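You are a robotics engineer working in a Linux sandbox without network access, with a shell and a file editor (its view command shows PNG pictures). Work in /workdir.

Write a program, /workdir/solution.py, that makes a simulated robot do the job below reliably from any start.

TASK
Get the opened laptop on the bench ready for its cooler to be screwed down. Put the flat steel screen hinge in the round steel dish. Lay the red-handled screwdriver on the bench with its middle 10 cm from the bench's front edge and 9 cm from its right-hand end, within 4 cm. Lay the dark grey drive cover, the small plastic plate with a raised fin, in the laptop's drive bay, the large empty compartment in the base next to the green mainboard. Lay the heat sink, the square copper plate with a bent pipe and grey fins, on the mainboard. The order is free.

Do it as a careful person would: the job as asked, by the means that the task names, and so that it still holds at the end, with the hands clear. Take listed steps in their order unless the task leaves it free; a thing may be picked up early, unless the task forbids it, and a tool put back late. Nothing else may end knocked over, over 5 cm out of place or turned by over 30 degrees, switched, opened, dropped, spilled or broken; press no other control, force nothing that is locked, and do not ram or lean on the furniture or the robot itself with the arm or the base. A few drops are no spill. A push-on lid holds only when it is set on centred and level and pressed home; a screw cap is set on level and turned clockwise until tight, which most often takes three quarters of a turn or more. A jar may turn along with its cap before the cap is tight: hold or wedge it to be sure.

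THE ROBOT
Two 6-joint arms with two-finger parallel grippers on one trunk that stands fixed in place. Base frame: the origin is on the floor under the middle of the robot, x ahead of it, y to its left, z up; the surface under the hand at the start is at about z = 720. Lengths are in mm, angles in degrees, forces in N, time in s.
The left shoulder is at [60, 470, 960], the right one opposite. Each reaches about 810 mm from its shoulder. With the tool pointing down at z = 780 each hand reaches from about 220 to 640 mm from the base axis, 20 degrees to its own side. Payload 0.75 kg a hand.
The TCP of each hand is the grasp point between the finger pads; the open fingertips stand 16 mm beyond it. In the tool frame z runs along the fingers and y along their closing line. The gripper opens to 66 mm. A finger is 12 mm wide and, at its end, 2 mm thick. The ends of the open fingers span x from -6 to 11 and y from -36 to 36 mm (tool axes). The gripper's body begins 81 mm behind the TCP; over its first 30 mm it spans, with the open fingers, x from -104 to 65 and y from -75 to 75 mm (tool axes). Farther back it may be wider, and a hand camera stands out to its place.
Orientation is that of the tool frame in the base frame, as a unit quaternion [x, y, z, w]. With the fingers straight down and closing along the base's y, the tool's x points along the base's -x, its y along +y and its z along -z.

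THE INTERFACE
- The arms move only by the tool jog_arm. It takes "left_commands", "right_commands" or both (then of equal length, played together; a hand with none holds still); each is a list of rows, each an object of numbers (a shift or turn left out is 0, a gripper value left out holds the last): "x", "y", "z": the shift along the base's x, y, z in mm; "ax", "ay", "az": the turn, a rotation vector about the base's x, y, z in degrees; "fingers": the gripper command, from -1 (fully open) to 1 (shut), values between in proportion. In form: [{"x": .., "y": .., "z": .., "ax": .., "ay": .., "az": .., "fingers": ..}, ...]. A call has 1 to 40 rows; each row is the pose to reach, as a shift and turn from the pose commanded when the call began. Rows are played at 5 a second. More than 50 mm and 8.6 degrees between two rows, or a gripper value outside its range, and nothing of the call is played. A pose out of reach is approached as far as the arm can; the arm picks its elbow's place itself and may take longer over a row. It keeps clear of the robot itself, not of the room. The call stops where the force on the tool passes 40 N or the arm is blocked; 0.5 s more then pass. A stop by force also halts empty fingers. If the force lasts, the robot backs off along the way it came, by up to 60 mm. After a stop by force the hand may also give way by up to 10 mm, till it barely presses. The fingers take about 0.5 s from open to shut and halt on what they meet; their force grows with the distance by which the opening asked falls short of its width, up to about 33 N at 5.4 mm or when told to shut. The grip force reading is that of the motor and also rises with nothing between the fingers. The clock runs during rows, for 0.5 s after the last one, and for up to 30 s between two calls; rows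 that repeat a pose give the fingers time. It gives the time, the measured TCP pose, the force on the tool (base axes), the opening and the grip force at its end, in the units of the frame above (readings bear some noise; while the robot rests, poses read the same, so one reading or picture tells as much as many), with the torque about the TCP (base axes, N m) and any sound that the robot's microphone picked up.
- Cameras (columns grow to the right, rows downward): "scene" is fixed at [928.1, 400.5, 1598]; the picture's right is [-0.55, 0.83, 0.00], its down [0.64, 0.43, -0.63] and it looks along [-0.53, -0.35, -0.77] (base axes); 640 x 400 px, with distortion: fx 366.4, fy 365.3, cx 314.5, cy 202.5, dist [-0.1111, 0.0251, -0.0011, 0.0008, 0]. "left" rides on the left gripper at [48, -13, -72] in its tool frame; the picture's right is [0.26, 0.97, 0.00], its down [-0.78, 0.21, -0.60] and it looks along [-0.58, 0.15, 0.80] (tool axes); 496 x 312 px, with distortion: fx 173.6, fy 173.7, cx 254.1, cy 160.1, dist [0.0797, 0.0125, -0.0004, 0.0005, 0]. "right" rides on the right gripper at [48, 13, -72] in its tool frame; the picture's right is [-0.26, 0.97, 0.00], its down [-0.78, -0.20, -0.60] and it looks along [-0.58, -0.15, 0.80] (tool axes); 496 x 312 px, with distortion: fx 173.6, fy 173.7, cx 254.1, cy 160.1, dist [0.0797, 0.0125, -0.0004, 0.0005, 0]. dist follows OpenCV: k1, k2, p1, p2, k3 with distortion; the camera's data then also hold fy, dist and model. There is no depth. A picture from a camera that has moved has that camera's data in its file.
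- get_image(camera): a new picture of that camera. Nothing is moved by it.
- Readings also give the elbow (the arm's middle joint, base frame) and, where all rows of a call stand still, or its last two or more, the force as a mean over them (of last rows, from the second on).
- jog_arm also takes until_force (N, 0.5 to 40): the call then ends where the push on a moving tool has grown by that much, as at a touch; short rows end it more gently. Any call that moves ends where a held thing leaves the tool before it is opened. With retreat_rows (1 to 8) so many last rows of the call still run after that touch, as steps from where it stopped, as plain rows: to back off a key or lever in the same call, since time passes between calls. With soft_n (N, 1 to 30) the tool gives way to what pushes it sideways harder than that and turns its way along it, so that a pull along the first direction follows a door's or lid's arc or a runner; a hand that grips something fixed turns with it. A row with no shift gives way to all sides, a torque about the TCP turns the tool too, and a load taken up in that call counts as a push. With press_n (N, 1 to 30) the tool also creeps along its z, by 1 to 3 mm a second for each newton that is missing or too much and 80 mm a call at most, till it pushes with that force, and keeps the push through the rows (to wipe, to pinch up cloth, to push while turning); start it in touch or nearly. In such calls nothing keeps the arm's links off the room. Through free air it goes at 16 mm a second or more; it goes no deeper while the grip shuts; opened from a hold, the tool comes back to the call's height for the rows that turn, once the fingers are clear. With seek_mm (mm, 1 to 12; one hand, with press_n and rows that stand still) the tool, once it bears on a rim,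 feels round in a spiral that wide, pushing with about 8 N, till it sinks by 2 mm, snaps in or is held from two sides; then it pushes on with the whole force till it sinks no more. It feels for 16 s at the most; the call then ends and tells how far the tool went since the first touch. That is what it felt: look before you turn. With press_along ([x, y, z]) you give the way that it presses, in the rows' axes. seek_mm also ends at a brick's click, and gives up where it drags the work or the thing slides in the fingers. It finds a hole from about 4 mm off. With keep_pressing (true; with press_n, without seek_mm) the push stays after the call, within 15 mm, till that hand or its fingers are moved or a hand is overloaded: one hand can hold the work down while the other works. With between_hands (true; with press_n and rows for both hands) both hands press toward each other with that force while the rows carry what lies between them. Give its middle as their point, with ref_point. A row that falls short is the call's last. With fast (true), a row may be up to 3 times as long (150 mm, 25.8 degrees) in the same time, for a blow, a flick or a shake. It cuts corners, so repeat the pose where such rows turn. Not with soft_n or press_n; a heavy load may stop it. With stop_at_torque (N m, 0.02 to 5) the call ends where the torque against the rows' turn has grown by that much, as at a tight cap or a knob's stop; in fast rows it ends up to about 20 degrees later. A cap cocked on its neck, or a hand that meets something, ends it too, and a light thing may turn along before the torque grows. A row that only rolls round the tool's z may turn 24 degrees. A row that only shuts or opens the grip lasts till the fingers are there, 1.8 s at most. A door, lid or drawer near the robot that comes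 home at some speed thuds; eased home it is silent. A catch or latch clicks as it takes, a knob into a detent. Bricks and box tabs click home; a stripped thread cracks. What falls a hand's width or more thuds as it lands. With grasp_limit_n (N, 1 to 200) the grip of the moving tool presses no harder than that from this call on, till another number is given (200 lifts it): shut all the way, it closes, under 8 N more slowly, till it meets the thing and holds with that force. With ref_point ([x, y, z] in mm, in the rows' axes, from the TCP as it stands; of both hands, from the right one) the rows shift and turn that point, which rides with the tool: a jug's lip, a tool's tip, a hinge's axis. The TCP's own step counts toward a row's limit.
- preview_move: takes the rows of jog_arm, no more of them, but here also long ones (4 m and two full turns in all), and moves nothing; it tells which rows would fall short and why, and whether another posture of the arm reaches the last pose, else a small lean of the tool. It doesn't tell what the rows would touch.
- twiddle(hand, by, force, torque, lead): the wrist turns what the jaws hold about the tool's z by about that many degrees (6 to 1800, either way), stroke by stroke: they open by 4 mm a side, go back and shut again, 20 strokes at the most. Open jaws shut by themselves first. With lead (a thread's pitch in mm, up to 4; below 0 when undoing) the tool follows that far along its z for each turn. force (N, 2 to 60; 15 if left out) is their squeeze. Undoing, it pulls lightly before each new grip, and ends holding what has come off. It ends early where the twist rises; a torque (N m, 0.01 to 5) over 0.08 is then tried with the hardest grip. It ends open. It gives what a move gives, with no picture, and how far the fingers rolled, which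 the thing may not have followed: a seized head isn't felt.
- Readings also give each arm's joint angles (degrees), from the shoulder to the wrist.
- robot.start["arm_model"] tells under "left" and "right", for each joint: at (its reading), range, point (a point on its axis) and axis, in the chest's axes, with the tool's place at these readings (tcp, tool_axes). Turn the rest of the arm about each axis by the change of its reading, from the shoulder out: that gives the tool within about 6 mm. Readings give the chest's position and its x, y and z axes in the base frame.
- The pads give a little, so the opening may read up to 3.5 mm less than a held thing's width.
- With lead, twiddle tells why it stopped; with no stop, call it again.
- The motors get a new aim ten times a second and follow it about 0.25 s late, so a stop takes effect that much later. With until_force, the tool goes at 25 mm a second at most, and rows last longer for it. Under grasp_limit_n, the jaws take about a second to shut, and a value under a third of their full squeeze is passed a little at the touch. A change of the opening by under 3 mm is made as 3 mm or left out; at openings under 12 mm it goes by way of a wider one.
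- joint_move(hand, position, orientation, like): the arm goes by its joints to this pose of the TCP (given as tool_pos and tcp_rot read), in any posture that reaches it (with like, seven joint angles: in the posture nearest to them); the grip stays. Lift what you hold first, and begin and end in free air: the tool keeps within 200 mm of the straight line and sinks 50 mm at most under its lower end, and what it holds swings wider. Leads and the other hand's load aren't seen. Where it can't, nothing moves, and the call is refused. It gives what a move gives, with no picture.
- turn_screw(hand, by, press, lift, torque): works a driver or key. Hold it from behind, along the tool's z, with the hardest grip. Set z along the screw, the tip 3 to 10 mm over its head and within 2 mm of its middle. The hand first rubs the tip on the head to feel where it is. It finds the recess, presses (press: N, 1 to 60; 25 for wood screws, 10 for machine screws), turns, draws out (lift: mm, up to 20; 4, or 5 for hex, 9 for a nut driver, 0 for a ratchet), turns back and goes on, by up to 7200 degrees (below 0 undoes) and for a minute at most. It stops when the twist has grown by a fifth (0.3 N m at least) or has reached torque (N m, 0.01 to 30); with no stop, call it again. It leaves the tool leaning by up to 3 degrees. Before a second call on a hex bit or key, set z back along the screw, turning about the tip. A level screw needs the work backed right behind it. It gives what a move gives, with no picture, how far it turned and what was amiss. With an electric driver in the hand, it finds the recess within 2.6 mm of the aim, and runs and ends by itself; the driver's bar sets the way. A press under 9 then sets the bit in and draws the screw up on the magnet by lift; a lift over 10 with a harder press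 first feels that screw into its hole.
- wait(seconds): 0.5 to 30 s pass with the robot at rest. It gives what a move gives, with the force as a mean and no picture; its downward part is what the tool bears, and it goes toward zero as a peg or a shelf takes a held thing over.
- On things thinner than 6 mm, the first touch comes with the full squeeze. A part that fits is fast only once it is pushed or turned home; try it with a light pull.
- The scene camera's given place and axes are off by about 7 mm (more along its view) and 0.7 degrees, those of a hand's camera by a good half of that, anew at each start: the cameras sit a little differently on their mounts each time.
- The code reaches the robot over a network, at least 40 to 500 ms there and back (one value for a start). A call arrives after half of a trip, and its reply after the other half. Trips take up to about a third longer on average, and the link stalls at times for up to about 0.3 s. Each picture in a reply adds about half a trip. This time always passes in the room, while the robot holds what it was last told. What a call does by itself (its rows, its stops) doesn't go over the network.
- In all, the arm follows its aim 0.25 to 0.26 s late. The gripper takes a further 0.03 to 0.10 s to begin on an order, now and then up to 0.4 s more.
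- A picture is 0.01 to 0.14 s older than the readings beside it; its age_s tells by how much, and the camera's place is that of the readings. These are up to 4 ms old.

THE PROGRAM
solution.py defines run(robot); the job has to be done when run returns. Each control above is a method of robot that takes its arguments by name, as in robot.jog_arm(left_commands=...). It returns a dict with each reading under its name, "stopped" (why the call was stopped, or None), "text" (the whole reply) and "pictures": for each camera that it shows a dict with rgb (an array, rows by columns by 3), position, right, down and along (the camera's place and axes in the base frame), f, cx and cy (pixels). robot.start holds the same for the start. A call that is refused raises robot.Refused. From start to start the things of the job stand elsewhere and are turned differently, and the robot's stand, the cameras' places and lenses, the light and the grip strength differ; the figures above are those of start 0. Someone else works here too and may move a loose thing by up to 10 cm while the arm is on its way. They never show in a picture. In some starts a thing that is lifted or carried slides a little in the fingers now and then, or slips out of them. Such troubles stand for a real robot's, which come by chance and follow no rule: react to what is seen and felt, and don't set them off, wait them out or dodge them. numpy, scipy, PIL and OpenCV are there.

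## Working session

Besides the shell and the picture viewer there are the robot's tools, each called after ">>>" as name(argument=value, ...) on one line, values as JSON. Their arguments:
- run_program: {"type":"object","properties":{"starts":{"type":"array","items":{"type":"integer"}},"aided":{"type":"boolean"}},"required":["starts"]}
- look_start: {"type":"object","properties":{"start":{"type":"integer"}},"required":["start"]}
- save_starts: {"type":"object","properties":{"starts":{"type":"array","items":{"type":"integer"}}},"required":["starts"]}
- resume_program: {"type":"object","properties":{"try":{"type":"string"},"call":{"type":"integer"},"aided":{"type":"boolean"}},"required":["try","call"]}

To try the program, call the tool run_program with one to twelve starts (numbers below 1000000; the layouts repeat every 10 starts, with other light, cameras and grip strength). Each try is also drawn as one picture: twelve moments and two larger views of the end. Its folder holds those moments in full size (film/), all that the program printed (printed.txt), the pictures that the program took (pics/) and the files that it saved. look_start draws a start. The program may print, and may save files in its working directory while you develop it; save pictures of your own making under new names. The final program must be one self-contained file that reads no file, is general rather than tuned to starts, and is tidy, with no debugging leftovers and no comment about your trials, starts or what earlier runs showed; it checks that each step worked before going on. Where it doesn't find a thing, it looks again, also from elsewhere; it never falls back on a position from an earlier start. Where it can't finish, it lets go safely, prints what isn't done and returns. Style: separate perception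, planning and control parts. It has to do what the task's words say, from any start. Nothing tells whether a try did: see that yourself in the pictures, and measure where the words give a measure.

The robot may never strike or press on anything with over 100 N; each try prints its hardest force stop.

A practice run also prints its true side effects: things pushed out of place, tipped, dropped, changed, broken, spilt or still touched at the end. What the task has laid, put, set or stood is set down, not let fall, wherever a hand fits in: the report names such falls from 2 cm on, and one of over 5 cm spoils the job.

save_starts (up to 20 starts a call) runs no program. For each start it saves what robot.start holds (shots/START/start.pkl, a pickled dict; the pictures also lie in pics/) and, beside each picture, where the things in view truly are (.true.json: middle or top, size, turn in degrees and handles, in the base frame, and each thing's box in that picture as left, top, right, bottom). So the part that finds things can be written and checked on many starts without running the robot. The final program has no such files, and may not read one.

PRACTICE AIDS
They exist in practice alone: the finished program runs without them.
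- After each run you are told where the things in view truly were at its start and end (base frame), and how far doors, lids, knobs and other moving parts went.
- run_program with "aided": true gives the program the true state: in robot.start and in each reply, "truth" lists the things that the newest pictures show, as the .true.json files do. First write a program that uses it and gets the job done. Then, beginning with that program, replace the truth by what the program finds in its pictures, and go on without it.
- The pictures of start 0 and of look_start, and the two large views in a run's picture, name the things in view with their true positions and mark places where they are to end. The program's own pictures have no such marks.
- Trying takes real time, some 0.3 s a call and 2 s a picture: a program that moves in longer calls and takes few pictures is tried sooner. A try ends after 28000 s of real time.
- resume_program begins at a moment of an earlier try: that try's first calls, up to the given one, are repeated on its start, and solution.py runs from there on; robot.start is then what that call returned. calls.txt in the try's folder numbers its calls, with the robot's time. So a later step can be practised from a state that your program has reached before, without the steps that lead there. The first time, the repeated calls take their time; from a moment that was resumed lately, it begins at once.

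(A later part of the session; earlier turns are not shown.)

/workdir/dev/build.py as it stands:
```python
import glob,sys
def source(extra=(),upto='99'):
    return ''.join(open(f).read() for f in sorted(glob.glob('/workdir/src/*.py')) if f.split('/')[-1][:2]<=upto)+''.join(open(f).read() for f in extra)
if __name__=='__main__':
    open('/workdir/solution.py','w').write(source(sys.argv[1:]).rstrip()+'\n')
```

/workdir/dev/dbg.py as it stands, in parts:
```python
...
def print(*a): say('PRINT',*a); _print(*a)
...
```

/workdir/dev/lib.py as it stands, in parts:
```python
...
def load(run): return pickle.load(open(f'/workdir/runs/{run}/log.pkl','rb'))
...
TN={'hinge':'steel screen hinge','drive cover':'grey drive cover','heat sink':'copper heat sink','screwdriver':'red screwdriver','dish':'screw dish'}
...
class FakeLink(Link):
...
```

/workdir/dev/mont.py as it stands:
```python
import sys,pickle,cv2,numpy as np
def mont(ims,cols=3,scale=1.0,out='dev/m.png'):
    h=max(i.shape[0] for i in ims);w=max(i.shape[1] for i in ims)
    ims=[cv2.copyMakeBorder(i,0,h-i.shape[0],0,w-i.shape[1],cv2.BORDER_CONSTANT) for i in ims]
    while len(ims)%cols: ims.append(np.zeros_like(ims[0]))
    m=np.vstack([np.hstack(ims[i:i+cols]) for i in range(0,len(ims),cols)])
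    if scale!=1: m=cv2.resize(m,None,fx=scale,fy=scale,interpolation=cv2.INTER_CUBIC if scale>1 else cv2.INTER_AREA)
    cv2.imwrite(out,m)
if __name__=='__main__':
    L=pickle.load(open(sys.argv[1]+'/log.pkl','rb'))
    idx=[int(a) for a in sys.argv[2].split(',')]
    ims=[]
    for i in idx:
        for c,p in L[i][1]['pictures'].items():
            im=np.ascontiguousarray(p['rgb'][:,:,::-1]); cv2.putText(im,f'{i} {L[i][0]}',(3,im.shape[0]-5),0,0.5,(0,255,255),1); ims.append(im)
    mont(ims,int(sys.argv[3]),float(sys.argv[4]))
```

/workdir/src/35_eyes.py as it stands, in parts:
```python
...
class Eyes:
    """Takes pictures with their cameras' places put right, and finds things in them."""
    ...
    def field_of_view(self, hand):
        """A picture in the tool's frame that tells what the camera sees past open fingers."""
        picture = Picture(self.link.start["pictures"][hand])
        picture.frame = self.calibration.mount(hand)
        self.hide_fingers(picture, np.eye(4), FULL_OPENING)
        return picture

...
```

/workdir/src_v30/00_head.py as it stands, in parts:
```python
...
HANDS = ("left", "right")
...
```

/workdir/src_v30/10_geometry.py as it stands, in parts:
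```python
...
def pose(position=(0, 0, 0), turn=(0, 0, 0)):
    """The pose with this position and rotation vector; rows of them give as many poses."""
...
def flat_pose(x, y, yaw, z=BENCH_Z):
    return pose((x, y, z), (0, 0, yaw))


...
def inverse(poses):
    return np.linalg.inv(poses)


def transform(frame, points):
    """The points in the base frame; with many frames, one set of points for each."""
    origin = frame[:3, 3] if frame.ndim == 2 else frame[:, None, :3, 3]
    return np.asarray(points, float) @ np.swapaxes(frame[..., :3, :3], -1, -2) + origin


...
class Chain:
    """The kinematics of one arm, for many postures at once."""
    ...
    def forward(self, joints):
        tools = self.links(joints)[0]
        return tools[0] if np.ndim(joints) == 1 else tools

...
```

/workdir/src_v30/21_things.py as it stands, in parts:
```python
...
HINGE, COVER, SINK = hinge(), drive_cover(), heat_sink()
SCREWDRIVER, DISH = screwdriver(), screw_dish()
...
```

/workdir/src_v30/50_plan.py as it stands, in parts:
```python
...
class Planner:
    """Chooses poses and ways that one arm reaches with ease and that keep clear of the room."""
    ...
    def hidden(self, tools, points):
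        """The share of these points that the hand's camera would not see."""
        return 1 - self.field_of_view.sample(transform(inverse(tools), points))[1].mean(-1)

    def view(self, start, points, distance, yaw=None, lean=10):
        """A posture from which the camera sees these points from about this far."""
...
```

>>> run_program(starts=[165,166,167,168,169,170,171,172,173,174], aided=true)

```text
start 165: the program ran to its end; ended at 466 s after 214 calls; force stops 0; side effects: none; picture: runs/031_start165/film.png
truly, at the start (base frame, mm): steel screen hinge middle [415.0, -5.0, 739.0], turned -90.0 degrees; screw dish middle [395.0, -149.0, 741.0], turned 9.0 degrees; red screwdriver middle [612.0, -137.0, 729.0], turned -108.0 degrees; repair bench top [688.0, 433.0, 720.0], turned -90.0 degrees; grey drive cover middle [569.0, 501.0, 733.0], turned -176.0 degrees; laptop drive bay top [483.0, 218.0, 723.0], turned -90.0 degrees; copper heat sink middle [434.0, 377.0, 725.0], turned 1.0 degrees; green mainboard middle [474.0, 68.0, 734.0], turned -90.0 degrees; opened laptop middle [501.0, 120.0, 731.0], turned -90.0 degrees; laptop screen lid middle [691.0, 119.0, 835.0], turned to 124.0 degrees (shut 0.0, open 124.0); silver fan rotor middle [582.0, 63.0, 743.0], turned to 0.0 degrees (shut 0.0, open 360.0); silver blower fan middle [588.0, 63.0, 742.0], turned -76.0 degrees
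truly, at the end (base frame, mm): steel screen hinge middle [396.0, -150.0, 737.0], turned -120.0 degrees; screw dish middle [395.0, -149.0, 741.0], turned 9.0 degrees; red screwdriver middle [427.0, -299.0, 728.0], turned -46.0 degrees; grey drive cover middle [479.0, 222.0, 735.0], turned 91.0 degrees; laptop drive bay top [483.0, 218.0, 723.0], turned -90.0 degrees; copper heat sink middle [475.0, 56.0, 742.0], turned 47.0 degrees; green mainboard middle [474.0, 68.0, 734.0], turned -90.0 degrees
truly, parts that move: laptop screen lid turns from 0 (shut) to 124 (open) degrees: 124 at the start, 124 to 124 on the way, 124 at the end; silver fan rotor turns from 0 (shut) to 360 (open) degrees: 0 at the start, 0 to 0 on the way, 0 at the end; mainboard start button slides from 0 (shut) to 1 (open) mm: -0 at the start, -0 to -0 on the way, -0 at the end; grey fan rotor turns from 0 (shut) to 360 (open) degrees: 0 at the start, 0 to 0 on the way, 0 at the end
hinge: the right hand stopped in row 1 (right hand): the held thing left the tool; the commanded pose is now the measured one
All four things are at their places.
calls 215 pics 70 cpu 137

start 166: the program ran to its end; ended at 341 s after 162 calls; force stops 0; side effects: none; picture: runs/031_start166/film.png
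truly, at the start (base frame, mm): steel screen hinge middle [415.0, -5.0, 739.0], turned -90.0 degrees; screw dish middle [379.0, -138.0, 741.0], turned 1.0 degrees; red screwdriver middle [625.0, -137.0, 729.0], turned -131.0 degrees; repair bench top [688.0, 433.0, 720.0], turned -90.0 degrees; grey drive cover middle [595.0, 478.0, 733.0], turned 111.0 degrees; laptop drive bay top [483.0, 218.0, 723.0], turned -90.0 degrees; copper heat sink middle [389.0, 477.0, 725.0], turned -77.0 degrees; green mainboard middle [474.0, 68.0, 734.0], turned -90.0 degrees; opened laptop middle [501.0, 120.0, 731.0], turned -90.0 degrees; silver fan rotor middle [582.0, 63.0, 743.0], turned to 0.0 degrees (shut 0.0, open 360.0); silver blower fan middle [588.0, 63.0, 742.0], turned -76.0 degrees; laptop screen lid middle [691.0, 119.0, 835.0], turned to 124.0 degrees (shut 0.0, open 124.0)
truly, at the end (base frame, mm): steel screen hinge middle [379.0, -137.0, 737.0], turned -118.0 degrees; screw dish middle [379.0, -138.0, 741.0], turned 1.0 degrees; red screwdriver middle [426.0, -290.0, 728.0], turned -89.0 degrees; grey drive cover middle [472.0, 221.0, 735.0], turned 92.0 degrees; laptop drive bay top [483.0, 218.0, 723.0], turned -90.0 degrees; copper heat sink middle [477.0, 53.0, 742.0], turned 48.0 degrees; green mainboard middle [474.0, 68.0, 734.0], turned -90.0 degrees
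truly, parts that move: silver fan rotor turns from 0 (shut) to 360 (open) degrees: 0 at the start, 0 to 0 on the way, 0 at the end; laptop screen lid turns from 0 (shut) to 124 (open) degrees: 124 at the start, 124 to 124.2 on the way, 124.2 at the end; mainboard start button slides from 0 (shut) to 1 (open) mm: -0 at the start, -0 to -0 on the way, -0 at the end; grey fan rotor turns from 0 (shut) to 360 (open) degrees: 0 at the start, 0 to 0 on the way, 0 at the end
All four things are at their places.
calls 163 pics 52 cpu 98

start 167: the program ran to its end; ended at 460 s after 195 calls; force stops 0; side effects: none; picture: runs/031_start167/film.png
truly, at the start (base frame, mm): steel screen hinge middle [415.0, -55.0, 739.0], turned -90.0 degrees; screw dish middle [451.0, -325.0, 741.0], turned 168.0 degrees; red screwdriver middle [620.0, -251.0, 729.0], turned 64.0 degrees; repair bench top [688.0, 384.0, 720.0], turned -90.0 degrees; grey drive cover middle [616.0, 388.0, 733.0], turned -137.0 degrees; laptop drive bay top [483.0, 168.0, 723.0], turned -90.0 degrees; copper heat sink middle [400.0, 407.0, 725.0], turned -62.0 degrees; green mainboard middle [474.0, 18.0, 734.0], turned -90.0 degrees; silver fan rotor middle [582.0, 13.0, 743.0], turned to 0.0 degrees (shut 0.0, open 360.0); silver blower fan middle [588.0, 13.0, 742.0], turned -76.0 degrees; opened laptop middle [501.0, 70.0, 731.0], turned -90.0 degrees; laptop screen lid middle [691.0, 70.0, 835.0], turned to 124.0 degrees (shut 0.0, open 124.0)
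truly, at the end (base frame, mm): steel screen hinge middle [463.0, -298.0, 737.0], turned -149.0 degrees; screw dish middle [463.0, -295.0, 741.0], turned 168.0 degrees; red screwdriver middle [419.0, -358.0, 728.0], turned 165.0 degrees; repair bench top [688.0, 384.0, 720.0], turned -90.0 degrees; grey drive cover middle [494.0, 166.0, 735.0], turned -89.0 degrees; laptop drive bay top [483.0, 168.0, 723.0], turned -90.0 degrees; copper heat sink middle [475.0, 2.0, 743.0], turned 48.0 degrees; green mainboard middle [473.0, 18.0, 734.0], turned -89.0 degrees
truly, parts that move: silver fan rotor turns from 0 (shut) to 360 (open) degrees: 0 at the start, 0 to 0 on the way, 0 at the end; laptop screen lid turns from 0 (shut) to 124 (open) degrees: 124 at the start, 124 to 124.1 on the way, 124.1 at the end; mainboard start button slides from 0 (shut) to 1 (open) mm: -0 at the start, -0 to -0 on the way, -0 at the end
dish: the dish has been moved
All four things are at their places.
calls 196 pics 57 cpu 90

start 168: the program ran to its end; ended at 329 s after 168 calls; force stops 0; side effects: none; picture: runs/031_start168/film.png
truly, at the start (base frame, mm): steel screen hinge middle [365.0, -5.0, 739.0], turned -90.0 degrees; screw dish middle [377.0, -192.0, 741.0], turned -93.0 degrees; red screwdriver middle [538.0, -124.0, 729.0], turned -38.0 degrees; repair bench top [638.0, 434.0, 720.0], turned -90.0 degrees; grey drive cover middle [469.0, 505.0, 733.0], turned -148.0 degrees; laptop drive bay top [433.0, 218.0, 723.0], turned -90.0 degrees; copper heat sink middle [416.0, 371.0, 725.0], turned -90.0 degrees; green mainboard middle [424.0, 68.0, 734.0], turned -90.0 degrees; laptop screen lid middle [641.0, 120.0, 835.0], turned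 to 124.0 degrees (shut 0.0, open 124.0); opened laptop middle [451.0, 120.0, 731.0], turned -90.0 degrees; silver fan rotor middle [532.0, 63.0, 743.0], turned to 0.0 degrees (shut 0.0, open 360.0); silver blower fan middle [538.0, 63.0, 742.0], turned -76.0 degrees
truly, at the end (base frame, mm): steel screen hinge middle [375.0, -193.0, 737.0], turned -120.0 degrees; screw dish middle [377.0, -192.0, 741.0], turned -93.0 degrees; red screwdriver middle [377.0, -293.0, 728.0], turned -13.0 degrees; repair bench top [638.0, 434.0, 720.0], turned -90.0 degrees; grey drive cover middle [424.0, 223.0, 735.0], turned 90.0 degrees; laptop drive bay top [433.0, 218.0, 723.0], turned -90.0 degrees; copper heat sink middle [428.0, 54.0, 742.0], turned 48.0 degrees; green mainboard middle [424.0, 68.0, 734.0], turned -90.0 degrees
truly, parts that move: laptop screen lid turns from 0 (shut) to 124 (open) degrees: 124 at the start, 124 to 124 on the way, 124 at the end; silver fan rotor turns from 0 (shut) to 360 (open) degrees: 0 at the start, 0 to 0 on the way, 0 at the end; mainboard start button slides from 0 (shut) to 1 (open) mm: -0 at the start, -0 to -0 on the way, -0 at the end; grey fan rotor turns from 0 (shut) to 360 (open) degrees: 0 at the start, 0 to 0 on the way, 0 at the end
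All four things are at their places.
calls 169 pics 51 cpu 91

start 169: the program ran to its end; ended at 327 s after 158 calls; force stops 0; side effects: none; picture: runs/031_start169/film.png
truly, at the start (base frame, mm): steel screen hinge middle [365.0, 45.0, 739.0], turned -90.0 degrees; screw dish middle [356.0, -136.0, 741.0], turned -56.0 degrees; red screwdriver middle [591.0, -138.0, 729.0], turned 167.0 degrees; repair bench top [638.0, 483.0, 720.0], turned -90.0 degrees; grey drive cover middle [548.0, 425.0, 733.0], turned -7.0 degrees; laptop drive bay top [433.0, 268.0, 723.0], turned -90.0 degrees; copper heat sink middle [402.0, 551.0, 725.0], turned -86.0 degrees; green mainboard middle [424.0, 118.0, 734.0], turned -90.0 degrees; opened laptop middle [451.0, 170.0, 731.0], turned -90.0 degrees; laptop screen lid middle [641.0, 169.0, 835.0], turned to 124.0 degrees (shut 0.0, open 124.0); silver fan rotor middle [532.0, 113.0, 743.0], turned to 0.0 degrees (shut 0.0, open 360.0); silver blower fan middle [538.0, 113.0, 742.0], turned -76.0 degrees
truly, at the end (base frame, mm): steel screen hinge middle [359.0, -133.0, 737.0], turned -119.0 degrees; screw dish middle [356.0, -136.0, 741.0], turned -56.0 degrees; red screwdriver middle [375.0, -246.0, 728.0], turned -15.0 degrees; repair bench top [638.0, 483.0, 720.0], turned -90.0 degrees; grey drive cover middle [444.0, 263.0, 735.0], turned -89.0 degrees; laptop drive bay top [433.0, 268.0, 723.0], turned -90.0 degrees; copper heat sink middle [429.0, 102.0, 742.0], turned 47.0 degrees; green mainboard middle [424.0, 118.0, 734.0], turned -90.0 degrees
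truly, parts that move: laptop screen lid turns from 0 (shut) to 124 (open) degrees: 124 at the start, 124 to 124 on the way, 124 at the end; silver fan rotor turns from 0 (shut) to 360 (open) degrees: 0 at the start, 0 to 0 on the way, 0 at the end
All four things are at their places.
calls 159 pics 49 cpu 86

start 170: the program ran to its end; ended at 464 s after 208 calls; force stops 0; side effects: none; picture: runs/031_start170/film.png
truly, at the start (base frame, mm): steel screen hinge middle [365.0, -55.0, 739.0], turned -90.0 degrees; screw dish middle [385.0, -327.0, 741.0], turned 144.0 degrees; red screwdriver middle [584.0, -197.0, 729.0], turned -157.0 degrees; repair bench top [638.0, 383.0, 720.0], turned -90.0 degrees; grey drive cover middle [571.0, 440.0, 733.0], turned -121.0 degrees; laptop drive bay top [433.0, 168.0, 723.0], turned -90.0 degrees; copper heat sink middle [409.0, 367.0, 725.0], turned -66.0 degrees; green mainboard middle [424.0, 18.0, 734.0], turned -90.0 degrees; silver fan rotor middle [532.0, 13.0, 743.0], turned to 0.0 degrees (shut 0.0, open 360.0); silver blower fan middle [538.0, 13.0, 742.0], turned -76.0 degrees; opened laptop middle [451.0, 70.0, 731.0], turned -90.0 degrees; laptop screen lid middle [641.0, 69.0, 835.0], turned to 124.0 degrees (shut 0.0, open 124.0)
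truly, at the end (base frame, mm): steel screen hinge middle [410.0, -305.0, 737.0], turned -150.0 degrees; screw dish middle [410.0, -305.0, 741.0], turned 143.0 degrees; red screwdriver middle [368.0, -364.0, 728.0], turned -32.0 degrees; repair bench top [638.0, 383.0, 720.0], turned -90.0 degrees; grey drive cover middle [439.0, 164.0, 735.0], turned -90.0 degrees; laptop drive bay top [433.0, 168.0, 723.0], turned -90.0 degrees; copper heat sink middle [431.0, 3.0, 742.0], turned 48.0 degrees; green mainboard middle [424.0, 18.0, 734.0], turned -90.0 degrees
truly, parts that move: silver fan rotor turns from 0 (shut) to 360 (open) degrees: 0 at the start, 0 to 0 on the way, 0 at the end; laptop screen lid turns from 0 (shut) to 124 (open) degrees: 124 at the start, 124 to 124.1 on the way, 124.1 at the end; mainboard start button slides from 0 (shut) to 1 (open) mm: -0 at the start, -0 to -0 on the way, -0 at the end; grey fan rotor turns from 0 (shut) to 360 (open) degrees: 0 at the start, 0 to 0 on the way, 0 at the end
All four things are at their places.
calls 209 pics 64 cpu 127

start 171: the program ran to its end; ended at 510 s after 231 calls; force stops 0; side effects: none; picture: runs/031_start171/film.png
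truly, at the start (base frame, mm): steel screen hinge middle [365.0, -55.0, 739.0], turned -90.0 degrees; screw dish middle [383.0, -329.0, 741.0], turned -164.0 degrees; red screwdriver middle [558.0, -172.0, 729.0], turned -38.0 degrees; repair bench top [638.0, 383.0, 720.0], turned -90.0 degrees; grey drive cover middle [567.0, 423.0, 733.0], turned -107.0 degrees; laptop drive bay top [433.0, 168.0, 723.0], turned -90.0 degrees; copper heat sink middle [407.0, 355.0, 725.0], turned 102.0 degrees; green mainboard middle [424.0, 18.0, 734.0], turned -90.0 degrees; opened laptop middle [451.0, 70.0, 731.0], turned -90.0 degrees; laptop screen lid middle [641.0, 69.0, 835.0], turned to 124.0 degrees (shut 0.0, open 124.0); silver fan rotor middle [532.0, 13.0, 743.0], turned to 0.0 degrees (shut 0.0, open 360.0); silver blower fan middle [538.0, 13.0, 742.0], turned -76.0 degrees; white antenna wire middle [694.0, 254.0, 721.0]; white ribbon cable middle [632.0, -381.0, 721.0], its own corners [[598.0, -367.0, 720.0], [659.0, -405.0, 720.0], [666.0, -395.0, 720.0], [605.0, -357.0, 720.0]], 100% lying open
truly, at the end (base frame, mm): steel screen hinge middle [398.0, -293.0, 737.0], turned -118.0 degrees; screw dish middle [398.0, -292.0, 741.0], turned -169.0 degrees; red screwdriver middle [367.0, -362.0, 728.0], turned -17.0 degrees; repair bench top [638.0, 383.0, 720.0], turned -90.0 degrees; grey drive cover middle [439.0, 163.0, 735.0], turned -90.0 degrees; laptop drive bay top [433.0, 168.0, 723.0], turned -90.0 degrees; copper heat sink middle [427.0, 4.0, 742.0], turned 48.0 degrees; green mainboard middle [424.0, 18.0, 734.0], turned -90.0 degrees
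truly, parts that move: laptop screen lid turns from 0 (shut) to 124 (open) degrees: 124 at the start, 124 to 124.2 on the way, 124.2 at the end; silver fan rotor turns from 0 (shut) to 360 (open) degrees: 0 at the start, 0 to 0 on the way, 0 at the end; mainboard start button slides from 0 (shut) to 1 (open) mm: -0 at the start, -0 to -0 on the way, -0 at the end; grey fan rotor turns from 0 (shut) to 360 (open) degrees: 0 at the start, 0 to 0 on the way, 0 at the end
heat sink: the left hand stopped in row 7 (left hand): the held thing left the tool; the commanded pose is now the measured one
All four things are at their places.
calls 232 pics 66 cpu 101

start 172: the program ran to its end; ended at 319 s after 157 calls; force stops 0; side effects: none; picture: runs/031_start172/film.png
truly, at the start (base frame, mm): steel screen hinge middle [315.0, -55.0, 739.0], turned -90.0 degrees; screw dish middle [290.0, -262.0, 741.0], turned 14.0 degrees; red screwdriver middle [585.0, -194.0, 729.0], turned -67.0 degrees; repair bench top [588.0, 383.0, 720.0], turned -90.0 degrees; grey drive cover middle [475.0, 379.0, 733.0], turned 175.0 degrees; laptop drive bay top [383.0, 168.0, 723.0], turned -90.0 degrees; copper heat sink middle [319.0, 482.0, 725.0], turned 45.0 degrees; green mainboard middle [374.0, 18.0, 734.0], turned -90.0 degrees; silver fan rotor middle [482.0, 13.0, 743.0], turned to 0.0 degrees (shut 0.0, open 360.0); silver blower fan middle [488.0, 13.0, 742.0], turned -76.0 degrees; opened laptop middle [401.0, 70.0, 731.0], turned -90.0 degrees; laptop screen lid middle [591.0, 69.0, 835.0], turned to 124.0 degrees (shut 0.0, open 124.0)
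truly, at the end (base frame, mm): steel screen hinge middle [284.0, -264.0, 737.0], turned -121.0 degrees; screw dish middle [290.0, -262.0, 741.0], turned 14.0 degrees; red screwdriver middle [328.0, -362.0, 728.0], turned 1.0 degrees; repair bench top [588.0, 383.0, 720.0], turned -90.0 degrees; grey drive cover middle [375.0, 175.0, 735.0], turned 89.0 degrees; laptop drive bay top [383.0, 168.0, 723.0], turned -90.0 degrees; copper heat sink middle [373.0, 3.0, 742.0], turned 47.0 degrees; green mainboard middle [374.0, 18.0, 734.0], turned -90.0 degrees; white ribbon cable middle [582.0, -381.0, 721.0], its own corners [[548.0, -367.0, 720.0], [609.0, -405.0, 720.0], [616.0, -395.0, 720.0], [555.0, -357.0, 720.0]], 100% lying open
truly, parts that move: silver fan rotor turns from 0 (shut) to 360 (open) degrees: 0 at the start, 0 to 0 on the way, 0 at the end; laptop screen lid turns from 0 (shut) to 124 (open) degrees: 124 at the start, 124 to 124 on the way, 124 at the end; mainboard start button slides from 0 (shut) to 1 (open) mm: -0 at the start, -0 to -0 on the way, -0 at the end; grey fan rotor turns from 0 (shut) to 360 (open) degrees: 0 at the start, 0 to 0 on the way, 0 at the end
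All four things are at their places.
calls 158 pics 51 cpu 85

start 173: the program ran to its end; ended at 314 s after 157 calls; force stops 0; side effects: none; picture: runs/031_start173/film.png
truly, at the start (base frame, mm): steel screen hinge middle [415.0, -55.0, 739.0], turned -90.0 degrees; screw dish middle [464.0, -213.0, 741.0], turned -158.0 degrees; red screwdriver middle [646.0, -194.0, 729.0], turned -173.0 degrees; repair bench top [688.0, 383.0, 720.0], turned -90.0 degrees; grey drive cover middle [609.0, 319.0, 733.0], turned 52.0 degrees; laptop drive bay top [483.0, 168.0, 723.0], turned -90.0 degrees; copper heat sink middle [438.0, 363.0, 725.0], turned -87.0 degrees; green mainboard middle [474.0, 18.0, 734.0], turned -90.0 degrees; opened laptop middle [501.0, 70.0, 731.0], turned -90.0 degrees; silver fan rotor middle [582.0, 13.0, 743.0], turned to 0.0 degrees (shut 0.0, open 360.0); silver blower fan middle [588.0, 13.0, 742.0], turned -76.0 degrees; laptop screen lid middle [691.0, 69.0, 835.0], turned to 124.0 degrees (shut 0.0, open 124.0)
truly, at the end (base frame, mm): steel screen hinge middle [465.0, -212.0, 737.0], turned -120.0 degrees; screw dish middle [464.0, -213.0, 741.0], turned -158.0 degrees; red screwdriver middle [431.0, -339.0, 728.0], turned 173.0 degrees; grey drive cover middle [470.0, 172.0, 735.0], turned 90.0 degrees; laptop drive bay top [483.0, 168.0, 723.0], turned -90.0 degrees; copper heat sink middle [474.0, 3.0, 742.0], turned 47.0 degrees; green mainboard middle [474.0, 18.0, 734.0], turned -90.0 degrees
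truly, parts that move: silver fan rotor turns from 0 (shut) to 360 (open) degrees: 0 at the start, 0 to 0 on the way, 0 at the end; laptop screen lid turns from 0 (shut) to 124 (open) degrees: 124 at the start, 124 to 124 on the way, 124 at the end; mainboard start button slides from 0 (shut) to 1 (open) mm: -0 at the start, -0 to -0 on the way, -0 at the end
All four things are at their places.
calls 158 pics 49 cpu 89

start 174: the program ran to its end; ended at 313 s after 157 calls; force stops 0; side effects: none; picture: runs/031_start174/film.png
truly, at the start (base frame, mm): steel screen hinge middle [365.0, -55.0, 739.0], turned -90.0 degrees; screw dish middle [381.0, -199.0, 741.0], turned -94.0 degrees; red screwdriver middle [577.0, -259.0, 729.0], turned 95.0 degrees; repair bench top [638.0, 383.0, 720.0], turned -90.0 degrees; grey drive cover middle [559.0, 309.0, 733.0], turned -88.0 degrees; laptop drive bay top [433.0, 168.0, 723.0], turned -90.0 degrees; copper heat sink middle [383.0, 446.0, 725.0], turned 2.0 degrees; green mainboard middle [424.0, 18.0, 734.0], turned -90.0 degrees; opened laptop middle [451.0, 70.0, 731.0], turned -90.0 degrees; silver fan rotor middle [532.0, 13.0, 743.0], turned to 0.0 degrees (shut 0.0, open 360.0); silver blower fan middle [538.0, 13.0, 742.0], turned -76.0 degrees; laptop screen lid middle [641.0, 69.0, 835.0], turned to 124.0 degrees (shut 0.0, open 124.0); white ribbon cable middle [632.0, -381.0, 721.0], its own corners [[598.0, -367.0, 720.0], [659.0, -405.0, 720.0], [666.0, -395.0, 720.0], [605.0, -357.0, 720.0]], 100% lying open; white antenna wire middle [694.0, 254.0, 721.0]
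truly, at the end (base frame, mm): steel screen hinge middle [380.0, -200.0, 737.0], turned -120.0 degrees; screw dish middle [381.0, -199.0, 741.0], turned -94.0 degrees; red screwdriver middle [372.0, -348.0, 728.0], turned 149.0 degrees; repair bench top [638.0, 383.0, 720.0], turned -90.0 degrees; grey drive cover middle [440.0, 164.0, 735.0], turned -90.0 degrees; laptop drive bay top [433.0, 168.0, 723.0], turned -90.0 degrees; copper heat sink middle [428.0, 5.0, 742.0], turned 47.0 degrees; green mainboard middle [424.0, 18.0, 734.0], turned -90.0 degrees
truly, parts that move: silver fan rotor turns from 0 (shut) to 360 (open) degrees: 0 at the start, 0 to 0 on the way, 0 at the end; laptop screen lid turns from 0 (shut) to 124 (open) degrees: 124 at the start, 124 to 124.1 on the way, 124.1 at the end; mainboard start button slides from 0 (shut) to 1 (open) mm: -0 at the start, -0 to -0 on the way, -0 at the end; grey fan rotor turns from 0 (shut) to 360 (open) degrees: 0 at the start, 0 to 0 on the way, 0 at the end
All four things are at their places.
calls 158 pics 49 cpu 91
```

```bash
cd /workdir/dev; cut -c1-190 ../runs/031_start167/dbg.txt | head -70; grep -h "gone?" ../runs/031*/dbg.txt | awk '{print $3,$4,$5,$6,$7,$8}' | sed 's/ T.*//' | awk '{k=$0; sub(/.* q/,"q",k); print k, $1}' | sort | head -12; grep -h "guess" ../runs/031*/dbg.txt | grep NONE
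```

```text
[41] bench 3 [ 328.  -435.2  720. ] y0 t0 laptop [500.9  71.4 720. ] y0 t0 T [501.0, 70.0, 731.0] [array([ 2.6,  2.4, -1.9]), array([-3.5, -0.6,  0.8])] [array([ 0.1, -0.2, -0.7]), array([0.
[41] guess dish [ 452.4 -324.6  720. ] y0 t0 q0.69 s0.93 next q0.47 s0.95  T [ 451. -325.  741.] y168 t0 z720.0
[41] guess heat sink [397.5 406.4 720. ] y-62 t0 q0.90 s1.00 next q0.76 s0.46  T [400. 407. 725.] y-62 t0 z719.0
[41] guess drive cover [614.2 390.6 720. ] y-137 t0 q0.95 s1.00 next q0.74 s1.00  T [616. 388. 733.] y-137 t0 z720.0
[41] guess screwdriver [ 618.3 -249.   720. ] y64 t0 q0.80 s1.00 next q0.71 s0.78  T [ 620. -251.  729.] y64 t1 z719.0
[43] find dish [ 451.3 -323.8  720. ] y0 t0 q0.67 s0.91   T [ 451. -325.  741.] y168 t0 z720.0
[43] guess dish NONE next q0.35 s0.74  T [ 451. -325.  741.] y168 t0 z720.0
[45] find screwdriver [ 619.8 -249.3  720. ] y64 t0 q0.75 s1.00   T [ 620. -251.  729.] y64 t1 z719.0
[47] find dish [ 452.  -323.1  720. ] y0 t0 q0.66 s0.93 next q0.33 s0.94  T [ 451. -325.  741.] y168 t0 z720.0
[47] plan dish right w5 cost 2.1 lean 0 roll 0 goal [ -50.7 -315.     0. ] y-0 t0
[49] find dish [ 451.9 -322.9  720. ] y0 t0 q0.90 s0.78   T [ 451. -325.  741.] y168 t0 z720.0
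[51] gone? dish True q0.12 s0.47 d8  T [ 407. -357.  741.] y168 t0 z720.0
[52] fingers 31 31.2
[53] PRINT dish: the dish has been moved
[55] find dish [ 407.7 -353.8  720. ] y0 t0 q0.81 s0.98 next q0.47 s0.97  T [ 407. -357.  741.] y168 t0 z720.0
[55] plan dish right w5 cost 2.2 lean 0 roll 0 goal [ -50.7 -315.     0. ] y-0 t0
[57] find dish [ 408.6 -355.9  720. ] y0 t0 q0.91 s0.79   T [ 407. -357.  741.] y168 t0 z720.0
[61] lowered open 23.0 miss [-0.7  0.1  1.3] f [13.0, 3.1, -4.3]
[62] fingers 0 5.2
[65] dragged open 5.2 miss [ 2.6 -1.5  0.2] f [7.9, -3.5, 9.9]
[66] fingers 23 23.2
[69] find dish [ 455.1 -248.9  720. ] y0 t0 q0.75 s0.98   T [ 454. -250.  741.] y170 t0 z720.0
[69] plan screwdriver right w18 cost 21.6 lean -16 roll 14 goal [ -83.1 -436.3    0. ] y165 t0
[71] find screwdriver [ 619.6 -248.9  720. ] y64 t0 q0.73 s1.00   T [ 620. -251.  729.] y64 t1 z719.0
[73] gone? screwdriver False q0.75 s1.00 d1  T [ 620. -251.  729.] y64 t1 z719.0
[77] lowered open 36.0 miss [1.1 0.6 1.7] f [3.8, 1.2, 4.5]
[79] fingers 0 16.6
[83] gone? dish False q0.87 s0.32 d3  T [ 454. -250.  741.] y170 t0 z720.0
[89] lowered open 16.6 miss [-0.   1.5  0.8] f [-7.4, -2.3, 7.5]
[90] fingers 28 27.6
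[93] find screwdriver [ 419.  -358.4  720. ] y165 t0 q0.83 s1.00   T [ 419. -358.  728.] y165 t30 z715.0
[95] find dish [ 455.3 -250.   720. ] y0 t0 q0.76 s0.92   T [ 454. -250.  741.] y170 t0 z720.0
[95] plan dish right w5 cost 1.8 lean 0 roll 0 goal [ -37.8 -363.6    0. ] y-0 t0
[97] find dish [ 452.8 -249.2  720. ] y0 t0 q0.76 s0.77   T [ 454. -250.  741.] y170 t0 z720.0
[99] gone? dish False q0.77 s0.49 d0  T [ 454. -250.  741.] y170 t0 z720.0
[101] lowered open 22.6 miss [-2.3 -0.6  1.7] f [-3.6, -2.8, 6.2]
[102] fingers 0 5.0
[104] dragged open 4.8 miss [-0.5 -1.2  1. ] f [0.1, 5.9, -1.9]
[105] fingers 23 22.8
[108] find dish [ 463.  -294.8  720. ] y-0 t0 q0.79 s0.88   T [ 463. -295.  741.] y168 t0 z720.0
[110] find hinge [414.5 -53.5 735.5] y-1 t0 q0.72 s1.00 next q0.47 s0.44  T [415. -55. 739.] y0 t0 z736.0
[112] find dish [ 463.  -294.7  720. ] y-0 t0 q0.78 s0.91   T [ 463. -295.  741.] y168 t0 z720.0
[112] plan hinge right w18.3 cost 1.5 lean 0 roll 0 goal [ -38.9 -365.9   14.5] y-61 t0
[114] find hinge [414.2 -53.5 735.5] y0 t0 q0.87 s1.00   T [415. -55. 739.] y0 t0 z736.0
[116] gone? hinge False q0.87 s1.00 d0  T [415. -55. 739.] y0 t0 z736.0
[120] lowered open 36.0 miss [-1.  -1.5 -0.5] f [-15.9, -18.6, 3.4]
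[121] fingers 0 22.8
[124] gone? dish False q0.89 s0.41 d1  T [ 463. -295.  741.] y168 t0 z720.0
[131] lowered open 17.0 miss [ 0.8 -0.9  2.1] f [-0.3, -0.5, 5.0]
[132] fingers 36 36.0
[135] find hinge [ 463.9 -297.9  734.5] y-59 t0 q0.61 s1.00 next q0.86 s0.15  T [ 463. -298.  737.] y-59 t0 z734.0
[138] find heat sink [397.7 406.8 720. ] y-62 t0 q0.84 s1.00   T [400. 407. 725.] y-62 t0 z719.0
[138] plan heat sink left w28 cost 9.1 lean 16 roll 0 goal [-22.6 -65.5  15.5] y48 t0
[141] find heat sink [396.9 405.6 720. ] y-60 t0 q0.74 s0.76 next q0.62 s0.38  T [400. 407. 725.] y-62 t0 z719.0
[143] gone? heat sink False q0.78 s0.63 d1  T [400. 407. 725.] y-62 t0 z719.0
[146] lowered open 46.0 miss [-1.2  0.8  1.8] f [-7.5, 0.5, 4.4]
[147] fingers 0 27.2
[156] lowered open 27.2 miss [-2.  -0.2  1.5] f [-10.5, 8.6, 6.0]
[157] fingers 46 46.2
[160] find heat sink [476.6   3.3 735.5] y49 t0 q0.81 s1.00   T [475.   2. 743.] y48 t2 z734.0
[162] find drive cover [613.5 391.1 720. ] y-137 t0 q0.90 s1.00   T [616. 388. 733.] y-137 t0 z720.0
[162] plan drive cover left w8.5 cost 25.6 lean 0 roll 0 goal [-12.  94.   3.] y-90 t0
[165] find drive cover [613.8 390.1 720. ] y-137 t0 q0.89 s0.95   T [616. 388. 733.] y-137 t0 z720.0
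[167] gone? drive cover False q0.89 s0.87 d0  T [616. 388. 733.] y-137 t0 z720.0
[171] lowered open 27.0 miss [ 0.9 -0.6  1.3] f [0.2, -0.6, 4.6]
[172] fingers 0 4.8
[179] lowered open 4.8 miss [-0.1 -0.2  0.9] f [-3.4, 1.0, 4.3]
[180] fingers 26 26.8
[183] find drive cover [492.5 168.3 723. ] y-89 t0 q0.78 s1.00   T [494. 166. 735.] y-89 t0 z722.0
[186] find screwdriver [ 419.1 -358.2  720. ] y165 t0 q0.69 s1.00   T [ 419. -358.  728.] y165 t30 z715.0
dish dish
q0.59 s0.57 d1 heat
q0.65 s0.58 d1 dish
q0.65 s1.00 d1 screwdriver
q0.66 s0.25 d5 dish
q0.66 s0.55 d1 heat
q0.66 s0.56 d1 dish
q0.67 s0.55 d1 dish
q0.67 s1.00 d0 screwdriver
q0.67 s1.00 d0 screwdriver
q0.68 s0.09 d3 dish
q0.69 s0.55 d1 heat
[41] guess drive cover NONE next q0.96 s0.23  T [569. 501. 733.] y-176 t0 z720.0
[166] guess drive cover NONE next q0.47 s0.65  T [569. 501. 733.] y-176 t0 z720.0
[43] guess dish NONE next q0.35 s0.74  T [ 451. -325.  741.] y168 t0 z720.0
```

```bash
cd /workdir/dev; cat t77.py; grep -n "drive cover" ../runs/031_start165/dbg.txt | cut -c1-170; python3 - <<'EOF'
import pickle
LOG,EV=pickle.load(open('/workdir/runs/031_start165/log.pkl','rb'))
print([(i,list(d['pictures'])) for i,d in enumerate(LOG[:45]) if d.get('pictures')])
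EOF
```

```text
# full pictures with finds: t77.py cols scale run:idx,idx ...
from lib import *
ims=[]
for a in sys.argv[3:]:
    run,idx=a.split(':'); LOG,EV=load(run)
    for i in map(int,idx.split(',')):
        es=[e for e in EV if e.get('pic')==i]
        items=[(THINGS[e['thing']].looks[e.get('look') or 0],e['found'][0][0]) for e in es if e.get('found')]+[(THINGS[e['thing']],e['expected']) for e in es if 'expected' in e]
        ims.append(overlay(evpic(LOG,es[0]),items,run[-2:],float(sys.argv[2])))
mont(ims,int(sys.argv[1]),1,'m.png')
4:[41] guess drive cover NONE next q0.96 s0.23  T [569. 501. 733.] y-176 t0 z720.0
50:[154] find drive cover NONE next q0.31 s0.34  T [569. 501. 733.] y-176 t0 z720.0
51:[156] find drive cover NONE next q0.40 s0.81  T [569. 501. 733.] y-176 t0 z720.0
52:[164] askew drive cover 130 [409.6 -69.3 724. ] y178 t30 q0.36 s0.85 look0  T [569. 501. 733.] y-176 t0 z720.0
53:[166] guess drive cover NONE next q0.47 s0.65  T [569. 501. 733.] y-176 t0 z720.0
54:[168] find drive cover NONE next q0.29 s0.91  T [569. 501. 733.] y-176 t0 z720.0
55:[170] find drive cover NONE next q0.52 s0.38  T [569. 501. 733.] y-176 t0 z720.0
56:[172] find drive cover NONE next q0.02 s0.27  T [569. 501. 733.] y-176 t0 z720.0
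57:[174] find drive cover NONE next q0.06 s0.64  T [569. 501. 733.] y-176 t0 z720.0
58:[176] find drive cover NONE next q0.29 s0.51  T [569. 501. 733.] y-176 t0 z720.0
59:[178] find drive cover NONE next q0.01 s0.89  T [569. 501. 733.] y-176 t0 z720.0
60:[181] find drive cover [570.3 509.7 720. ] y-176 t0 q0.93 s1.00 next q0.62 s1.00  T [569. 501. 733.] y-176 t0 z720.0
61:[181] plan drive cover left w8.5 cost 25.2 lean 8 roll 0 goal [-24. 102.   3.] y90 t0
62:[183] find drive cover [569.6 510.1 720. ] y-175 t0 q0.82 s0.88   T [569. 501. 733.] y-176 t0 z720.0
63:[185] gone? drive cover False q0.84 s0.78 d1  T [569. 501. 733.] y-176 t0 z720.0
68:[202] find drive cover [484.2 229.6 723. ] y93 t0 q0.75 s1.00   T [479. 222. 735.] y91 t0 z722.0
73:[213] find drive cover [483.6 228.2 723. ] y91 t0 q0.72 s1.00   T [479. 222. 735.] y91 t0 z722.0
[(0, ['scene', 'right', 'left']), (1, ['scene']), (4, ['scene']), (5, ['left']), (7, ['left']), (9, ['left']), (11, ['left']), (13, ['left']), (15, ['left']), (17, ['left']), (19, ['left']), (20, ['right']), (23, ['right']), (25, ['right']), (27, ['right']), (29, ['right']), (31, ['right']), (33, ['right']), (35, ['right']), (37, ['right']), (39, ['right']), (41, ['right']), (43, ['right'])]
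```

```bash
cd /workdir/dev; python3 - <<'EOF'
import pickle, numpy as np, cv2
LOG,EV=pickle.load(open('/workdir/runs/031_start165/log.pkl','rb'))
ims=[cv2.resize(LOG[i]['pictures'][c]['rgb'],(640,400)) for i,c in ((0,'scene'),(4,'scene'),(19,'left'),(166,'scene'))]
cv2.imwrite('m.png',np.vstack([np.hstack(ims[:2]),np.hstack(ims[2:])])[...,::-1])
EOF
```

```text
(no output)
```

View /workdir/dev/m.png

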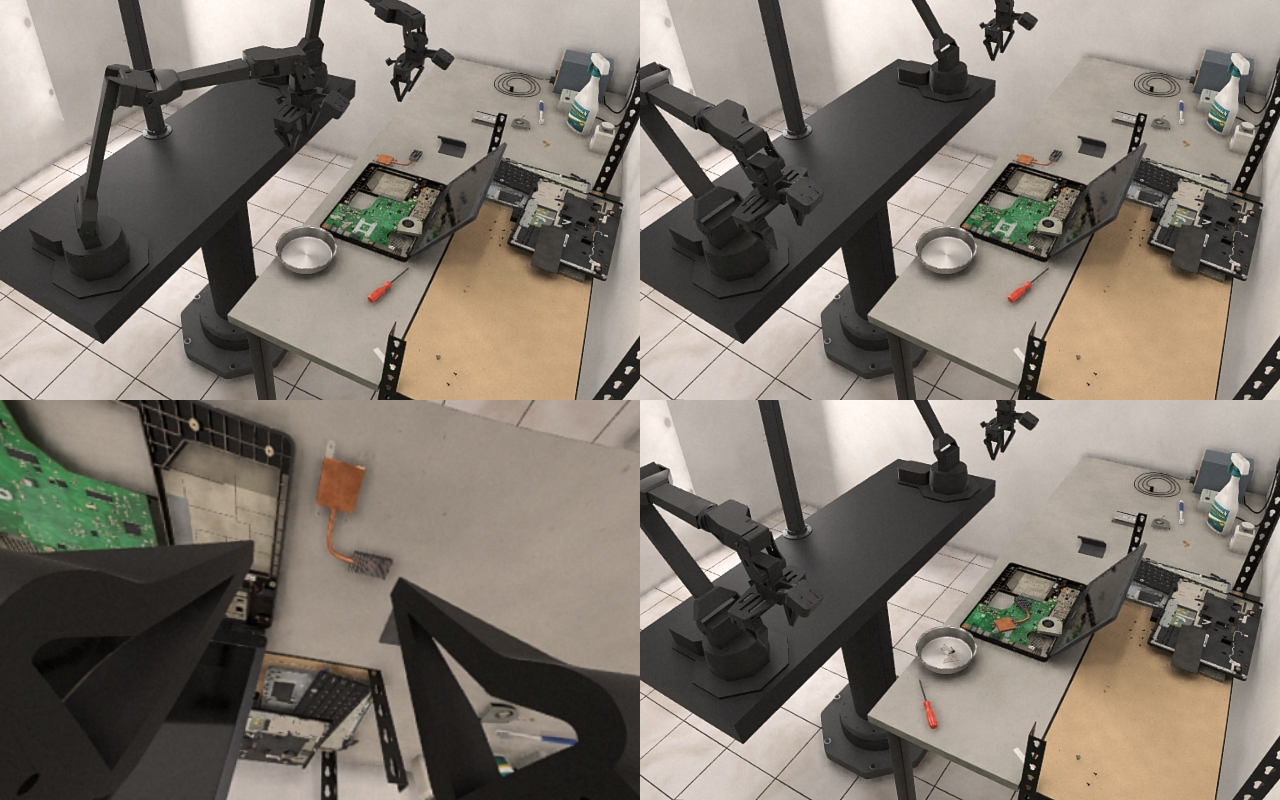

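```bash
cd /workdir/dev; cat lib.py; cat t102.py
```

```text
import os
os.environ.setdefault('OMP_NUM_THREADS','1'); os.environ.setdefault('OPENBLAS_NUM_THREADS','1')
import pickle,time,json,glob,sys
from build import source
open(f'/tmp/_sol{os.getpid()}.py','w').write(source()); os.system(f'cp /tmp/_sol{os.getpid()}.py /workdir/dev/.s{os.getpid()}; mv /workdir/dev/.s{os.getpid()} /workdir/dev/_sol.py; rm /tmp/_sol{os.getpid()}.py')
from _sol import *
from mont import mont
cv2.setNumThreads(1)
np.set_printoptions(suppress=True,linewidth=200,precision=2)
def load(run): return pickle.load(open(f'/workdir/runs/{run}/log.pkl','rb'))
def u8(a): return np.ascontiguousarray(np.clip(a,0,255).astype(np.uint8)[:,:,::-1])
THINGS={t.name:t for t in (HINGE,COVER,SINK,SCREWDRIVER,DISH)}
TN={'hinge':'steel screen hinge','drive cover':'grey drive cover','heat sink':'copper heat sink','screwdriver':'red screwdriver','dish':'screw dish'}
def evpic(LOG,e):
    d=LOG[e['pic']]['pictures']; p=Picture(list(d.values())[0],e['hand'],e['joints']); p.frame=e['frame']
    p.clear=np.unpackbits(e['clear'])[:p.clear.size].reshape(p.clear.shape).astype(np.float32); p.index=e['pic']; return p
def truth_at(LOG,i,name):
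    for t in LOG[i].get('truth') or []:
        if t['name']==TN.get(name,name): return t
def overlay(p,items,label='',k=1):
    im=cv2.resize(u8(p.rgb),None,fx=k,fy=k,interpolation=cv2.INTER_CUBIC)
    for (th,place),col in zip(items,[(0,255,255),(255,0,255),(255,255,0),(0,0,255)]*3):
        o=Outline(th,transform(inverse(place),p.frame[:3,3]),4)
        for u in p.project(transform(place,o.points)):
            if np.abs(u).max()<3000: cv2.circle(im,tuple(((u+0.5)*k-0.5).round().astype(int).tolist()),1 if k>1 else 0,col,-1)
    cv2.putText(im,f'{p.index} {label}',(3,im.shape[0]-6),0,0.55,(0,255,255),2); return im
class FakeLink(Link):
    def __init__(s,LOG): s.LOG=LOG; s.start=s.readings=LOG[0]; s.i=0
    def at(s,i):
        s.i=i; s.readings=[d for d in s.LOG[:i+1] if 'left_tool_pos' in d][-1]
    def call(s,name,**k): return s.LOG[s.i]
def eyes_at(LOG,i):
    """Eyes with the state logged after call i"""
    link=FakeLink(LOG); st=LOG[0]
    E=Eyes(link,{h:Chain(st['arm_model'][h],st['chest position']) for h in HANDS}); set_state(E,LOG,i)
    def pic(i):
        link.at(i); cam=LOG[i]['call'][1]['camera']; p=E.scene_picture() if cam=='scene' else E.hand_picture(cam); p.index=i; return p
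    return E,pic
def set_state(E,LOG,i):
    s=next(LOG[k]['state'] for k in list(range(i,len(LOG)))+list(range(i,0,-1)) if 'state' in LOG[k]); c=E.calibration; r=E.room
    c.errors,c.mounts,c.laptop,E.scene_laptop,r.laptop,r.bench=(s[k] for k in ('errors','mounts','claptop','scene','laptop','bench'))
    r.places={THINGS[n]:p for n,p in s['places'].items()}
def stage(o):
    E=Eyes.__new__(Eyes); E.room=r=Room(o['laptop']); r.bench=o['bench']
    r.places[DISH]=o['T']['dish'][0]
    for n,(p,z,t) in o['T'].items():
        q=r.laid(THINGS[n],p)
        if abs(q[2,3]-z)<8: r.places[THINGS[n]]=q
    p=Picture(o['data'],o['hand']); p.frame=o['frame']; p.index=o['i']; E.hide_fingers(p,o['tool'],o['opening']); p.hide(LAPTOP_LID.on(r.laptop).corners,0)
    if o['opening']<60:
        for n,(q,z,t) in o['T'].items():
            if THINGS[n] not in r.places:
                for part in THINGS[n].parts: p.hide(transform(levelled(q,z),part.corners),5)
    return E,p
def gname(r,pl,th):
    return {0:'bench',3:'bay',14.5:'dish',15.5:'board'}[pl[2,3]-720]
# guesses in start pictures
from lib import *
k=int(sys.argv[1])
for s in sorted(map(int,os.listdir('/workdir/shots')))[k::2]:
    st=pickle.load(open(f'/workdir/shots/{s}/start.pkl','rb'))
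    J=json.load(open(f'/workdir/shots/{s}/pics/000_scene.true.json')); J=J if isinstance(J,list) else J['things']
    T={t['name']:t for t in J}
    link=FakeLink([st]); E=Eyes(link,{h:Chain(st['arm_model'][h],st['chest position']) for h in HANDS})
    d=st['pictures']['scene']; E.find_laptop(d); E.scene_laptop=E.room.laptop
    L=flat_pose(*T['opened laptop']['centre'][:2],0); E.room.laptop=E.calibration.laptop=L; E.room.bench=L@pose((-176,-507,0))
    p=E.scene_picture(d); out=[]
    for th in (DISH,SINK,COVER,SCREWDRIVER):
        pp=p.without([LAPTOP_BASE.on(L).corners])
        f=best_of(seen for y in (-350,350) for seen in E.candidates(th,pp,transform(L,(30,y,0)),200))
        t=T.get(TN[th.name])
        if f and f.counts(0.88): E.room.places[th]=f.place
        out.append(f"{th.name[:5]} " + ('-' if not f else f"{f.score:.2f}{'+' if f.counts(0.88) else '-'}")+(' hid' if t is None else '' if not f else f" e{norm(f.place[:2,3]-t['centre'][:2]):.0f}"))
    print(s,' | '.join(out),flush=True)
```

```bash
cd /workdir/dev; cat > t107.py <<'EOF'
# which side views show the things
from lib import *
D=[]
for s in sorted(map(int,os.listdir('/workdir/shots'))):
    T={}
    for f in glob.glob(f'/workdir/shots/{s}/pics/*.true.json'):
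        J=json.load(open(f)); J=J if isinstance(J,list) else J['things']; T.update({t['name']:t for t in J})
    if 'opened laptop' not in T: continue
    L=flat_pose(*T['opened laptop']['centre'][:2],0)
    D.append((s,L,{th:inverse(L)@flat_pose(*T[TN[th.name]]['centre'][:2],T[TN[th.name]]['yaw']) for th in (DISH,SINK,COVER,SCREWDRIVER) if TN[th.name] in T}))
for th in (DISH,SINK,COVER,SCREWDRIVER):
    P=np.array([d[2][th][:2,3] for d in D if th in d[2]]); print(th.name,len(P),P.min(0),P.max(0))
st=pickle.load(open('/workdir/shots/0/start.pkl','rb')); link=FakeLink([st]); ch={h:Chain(st['arm_model'][h],st['chest position']) for h in HANDS}; E=Eyes(link,ch)
for hand,sg,things,views in (('left',1,(SINK,COVER),[(-70,200,290),(-20,320,340),(-20,320,400),(0,320,400),(0,350,400),(-30,350,420)]),('right',-1,(DISH,SCREWDRIVER),[(-70,310,290),(-20,320,340),(-20,320,400),(0,320,400),(0,350,400),(-30,350,420)])):
    fov=E.field_of_view(hand)
    for x,y,dist in views:
        out={th:[] for th in things}; C={}
        for s,L,P in D:
            E.room.laptop=L; E.room.bench=L@pose((-176,-507,0)); pl=Planner(hand,ch[hand],E.room,fov); k=tuple(L[:2,3].round(-1))
            if k not in C:
                try: C[k]=ch[hand].forward(pl.view(ch[hand].home,transform(L,[(x,sg*y,0)]),dist,yaw=0,lean=0))
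                except Trouble: C[k]=None
            for th in things:
                if th in P: out[th].append(0 if C[k] is None else 1-pl.hidden(C[k][None],transform(L@P[th],th.corners))[0])
        print(hand,(x,y,dist),[(th.name,round(float(np.mean(np.array(v)>0.7)),2)) for th,v in out.items()],[None if c is None else int(c[2,3]) for c in C.values()])
EOF
python3 t107.py
```

```text
dish 100 [-122. -399.] [ -37. -258.]
heat sink 100 [-112.  251.] [-35. 412.]
drive cover 100 [ 18. 239.] [120. 385.]
screwdriver 100 [  87. -329.] [ 184. -241.]
left (-70, 200, 290) [('heat sink', 1.0), ('drive cover', 0.5)] [929, 929, 929, 929, 929, 929]
left (-20, 320, 340) [('heat sink', 0.8), ('drive cover', 0.71)] [978, 978, 978, 978, 978, 978]
left (-20, 320, 400) [('heat sink', 0.9), ('drive cover', 0.71)] [1037, 1037, 1037, 1037, 1037, 1037]
left (0, 320, 400) [('heat sink', 0.8), ('drive cover', 0.81)] [1037, 1037, 1037, 1037, 1037, 1037]
left (0, 350, 400) [('heat sink', 0.7), ('drive cover', 0.81)] [1037, 1037, 1037, 1037, 1037, 1037]
left (-30, 350, 420) [('heat sink', 1.0), ('drive cover', 0.71)] [1056, 1056, 1056, 1056, 1056, 1056]
right (-70, 310, 290) [('dish', 0.79), ('screwdriver', 1.0)] [931, 931, 931, 931, 931, 931]
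right (-20, 320, 340) [('dish', 0.49), ('screwdriver', 1.0)] [980, 980, 980, 980, 980, 980]
right (-20, 320, 400) [('dish', 0.59), ('screwdriver', 1.0)] [1039, 1039, 1039, 1039, 1039, 1039]
right (0, 320, 400) [('dish', 0.4), ('screwdriver', 1.0)] [1039, 1039, 1039, 1039, 1039, 1039]
right (0, 350, 400) [('dish', 0.4), ('screwdriver', 0.4)] [1039, 1039, 1039, 1039, 1039, 1039]
right (-30, 350, 420) [('dish', 0.68), ('screwdriver', 0.6)] [1058, 1058, 1058, 1058, 1058, 1058]
```

```bash
cd /workdir/dev; sed -i 's/\[(-70,200,290),(-20,320,340).*(-30,350,420)\]),(.right/[(30,350,400),(50,320,340),(60,320,340),(60,320,400),(80,320,340)]),('"'"'right/; s/\[(-70,310,290),.*(-30,350,420)\])):/[(60,320,340)])):/' t107.py; python3 t107.py
```

```text
dish 100 [-122. -399.] [ -37. -258.]
heat sink 100 [-112.  251.] [-35. 412.]
drive cover 100 [ 18. 239.] [120. 385.]
screwdriver 100 [  87. -329.] [ 184. -241.]
left (30, 350, 400) [('heat sink', 0.51), ('drive cover', 0.9)] [1037, 1037, 1037, 1037, 1037, 1037]
left (50, 320, 340) [('heat sink', 0.31), ('drive cover', 1.0)] [978, 978, 978, 978, 978, 978]
left (60, 320, 340) [('heat sink', 0.21), ('drive cover', 1.0)] [978, 978, 978, 978, 978, 978]
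left (60, 320, 400) [('heat sink', 0.31), ('drive cover', 1.0)] [1037, 1037, 1037, 1037, 1037, 1037]
left (80, 320, 340) [('heat sink', 0.0), ('drive cover', 1.0)] [978, 978, 978, 978, 978, 978]
right (60, 320, 340) [('dish', 0.0), ('screwdriver', 1.0)] [980, 980, 980, 980, 980, 980]
```

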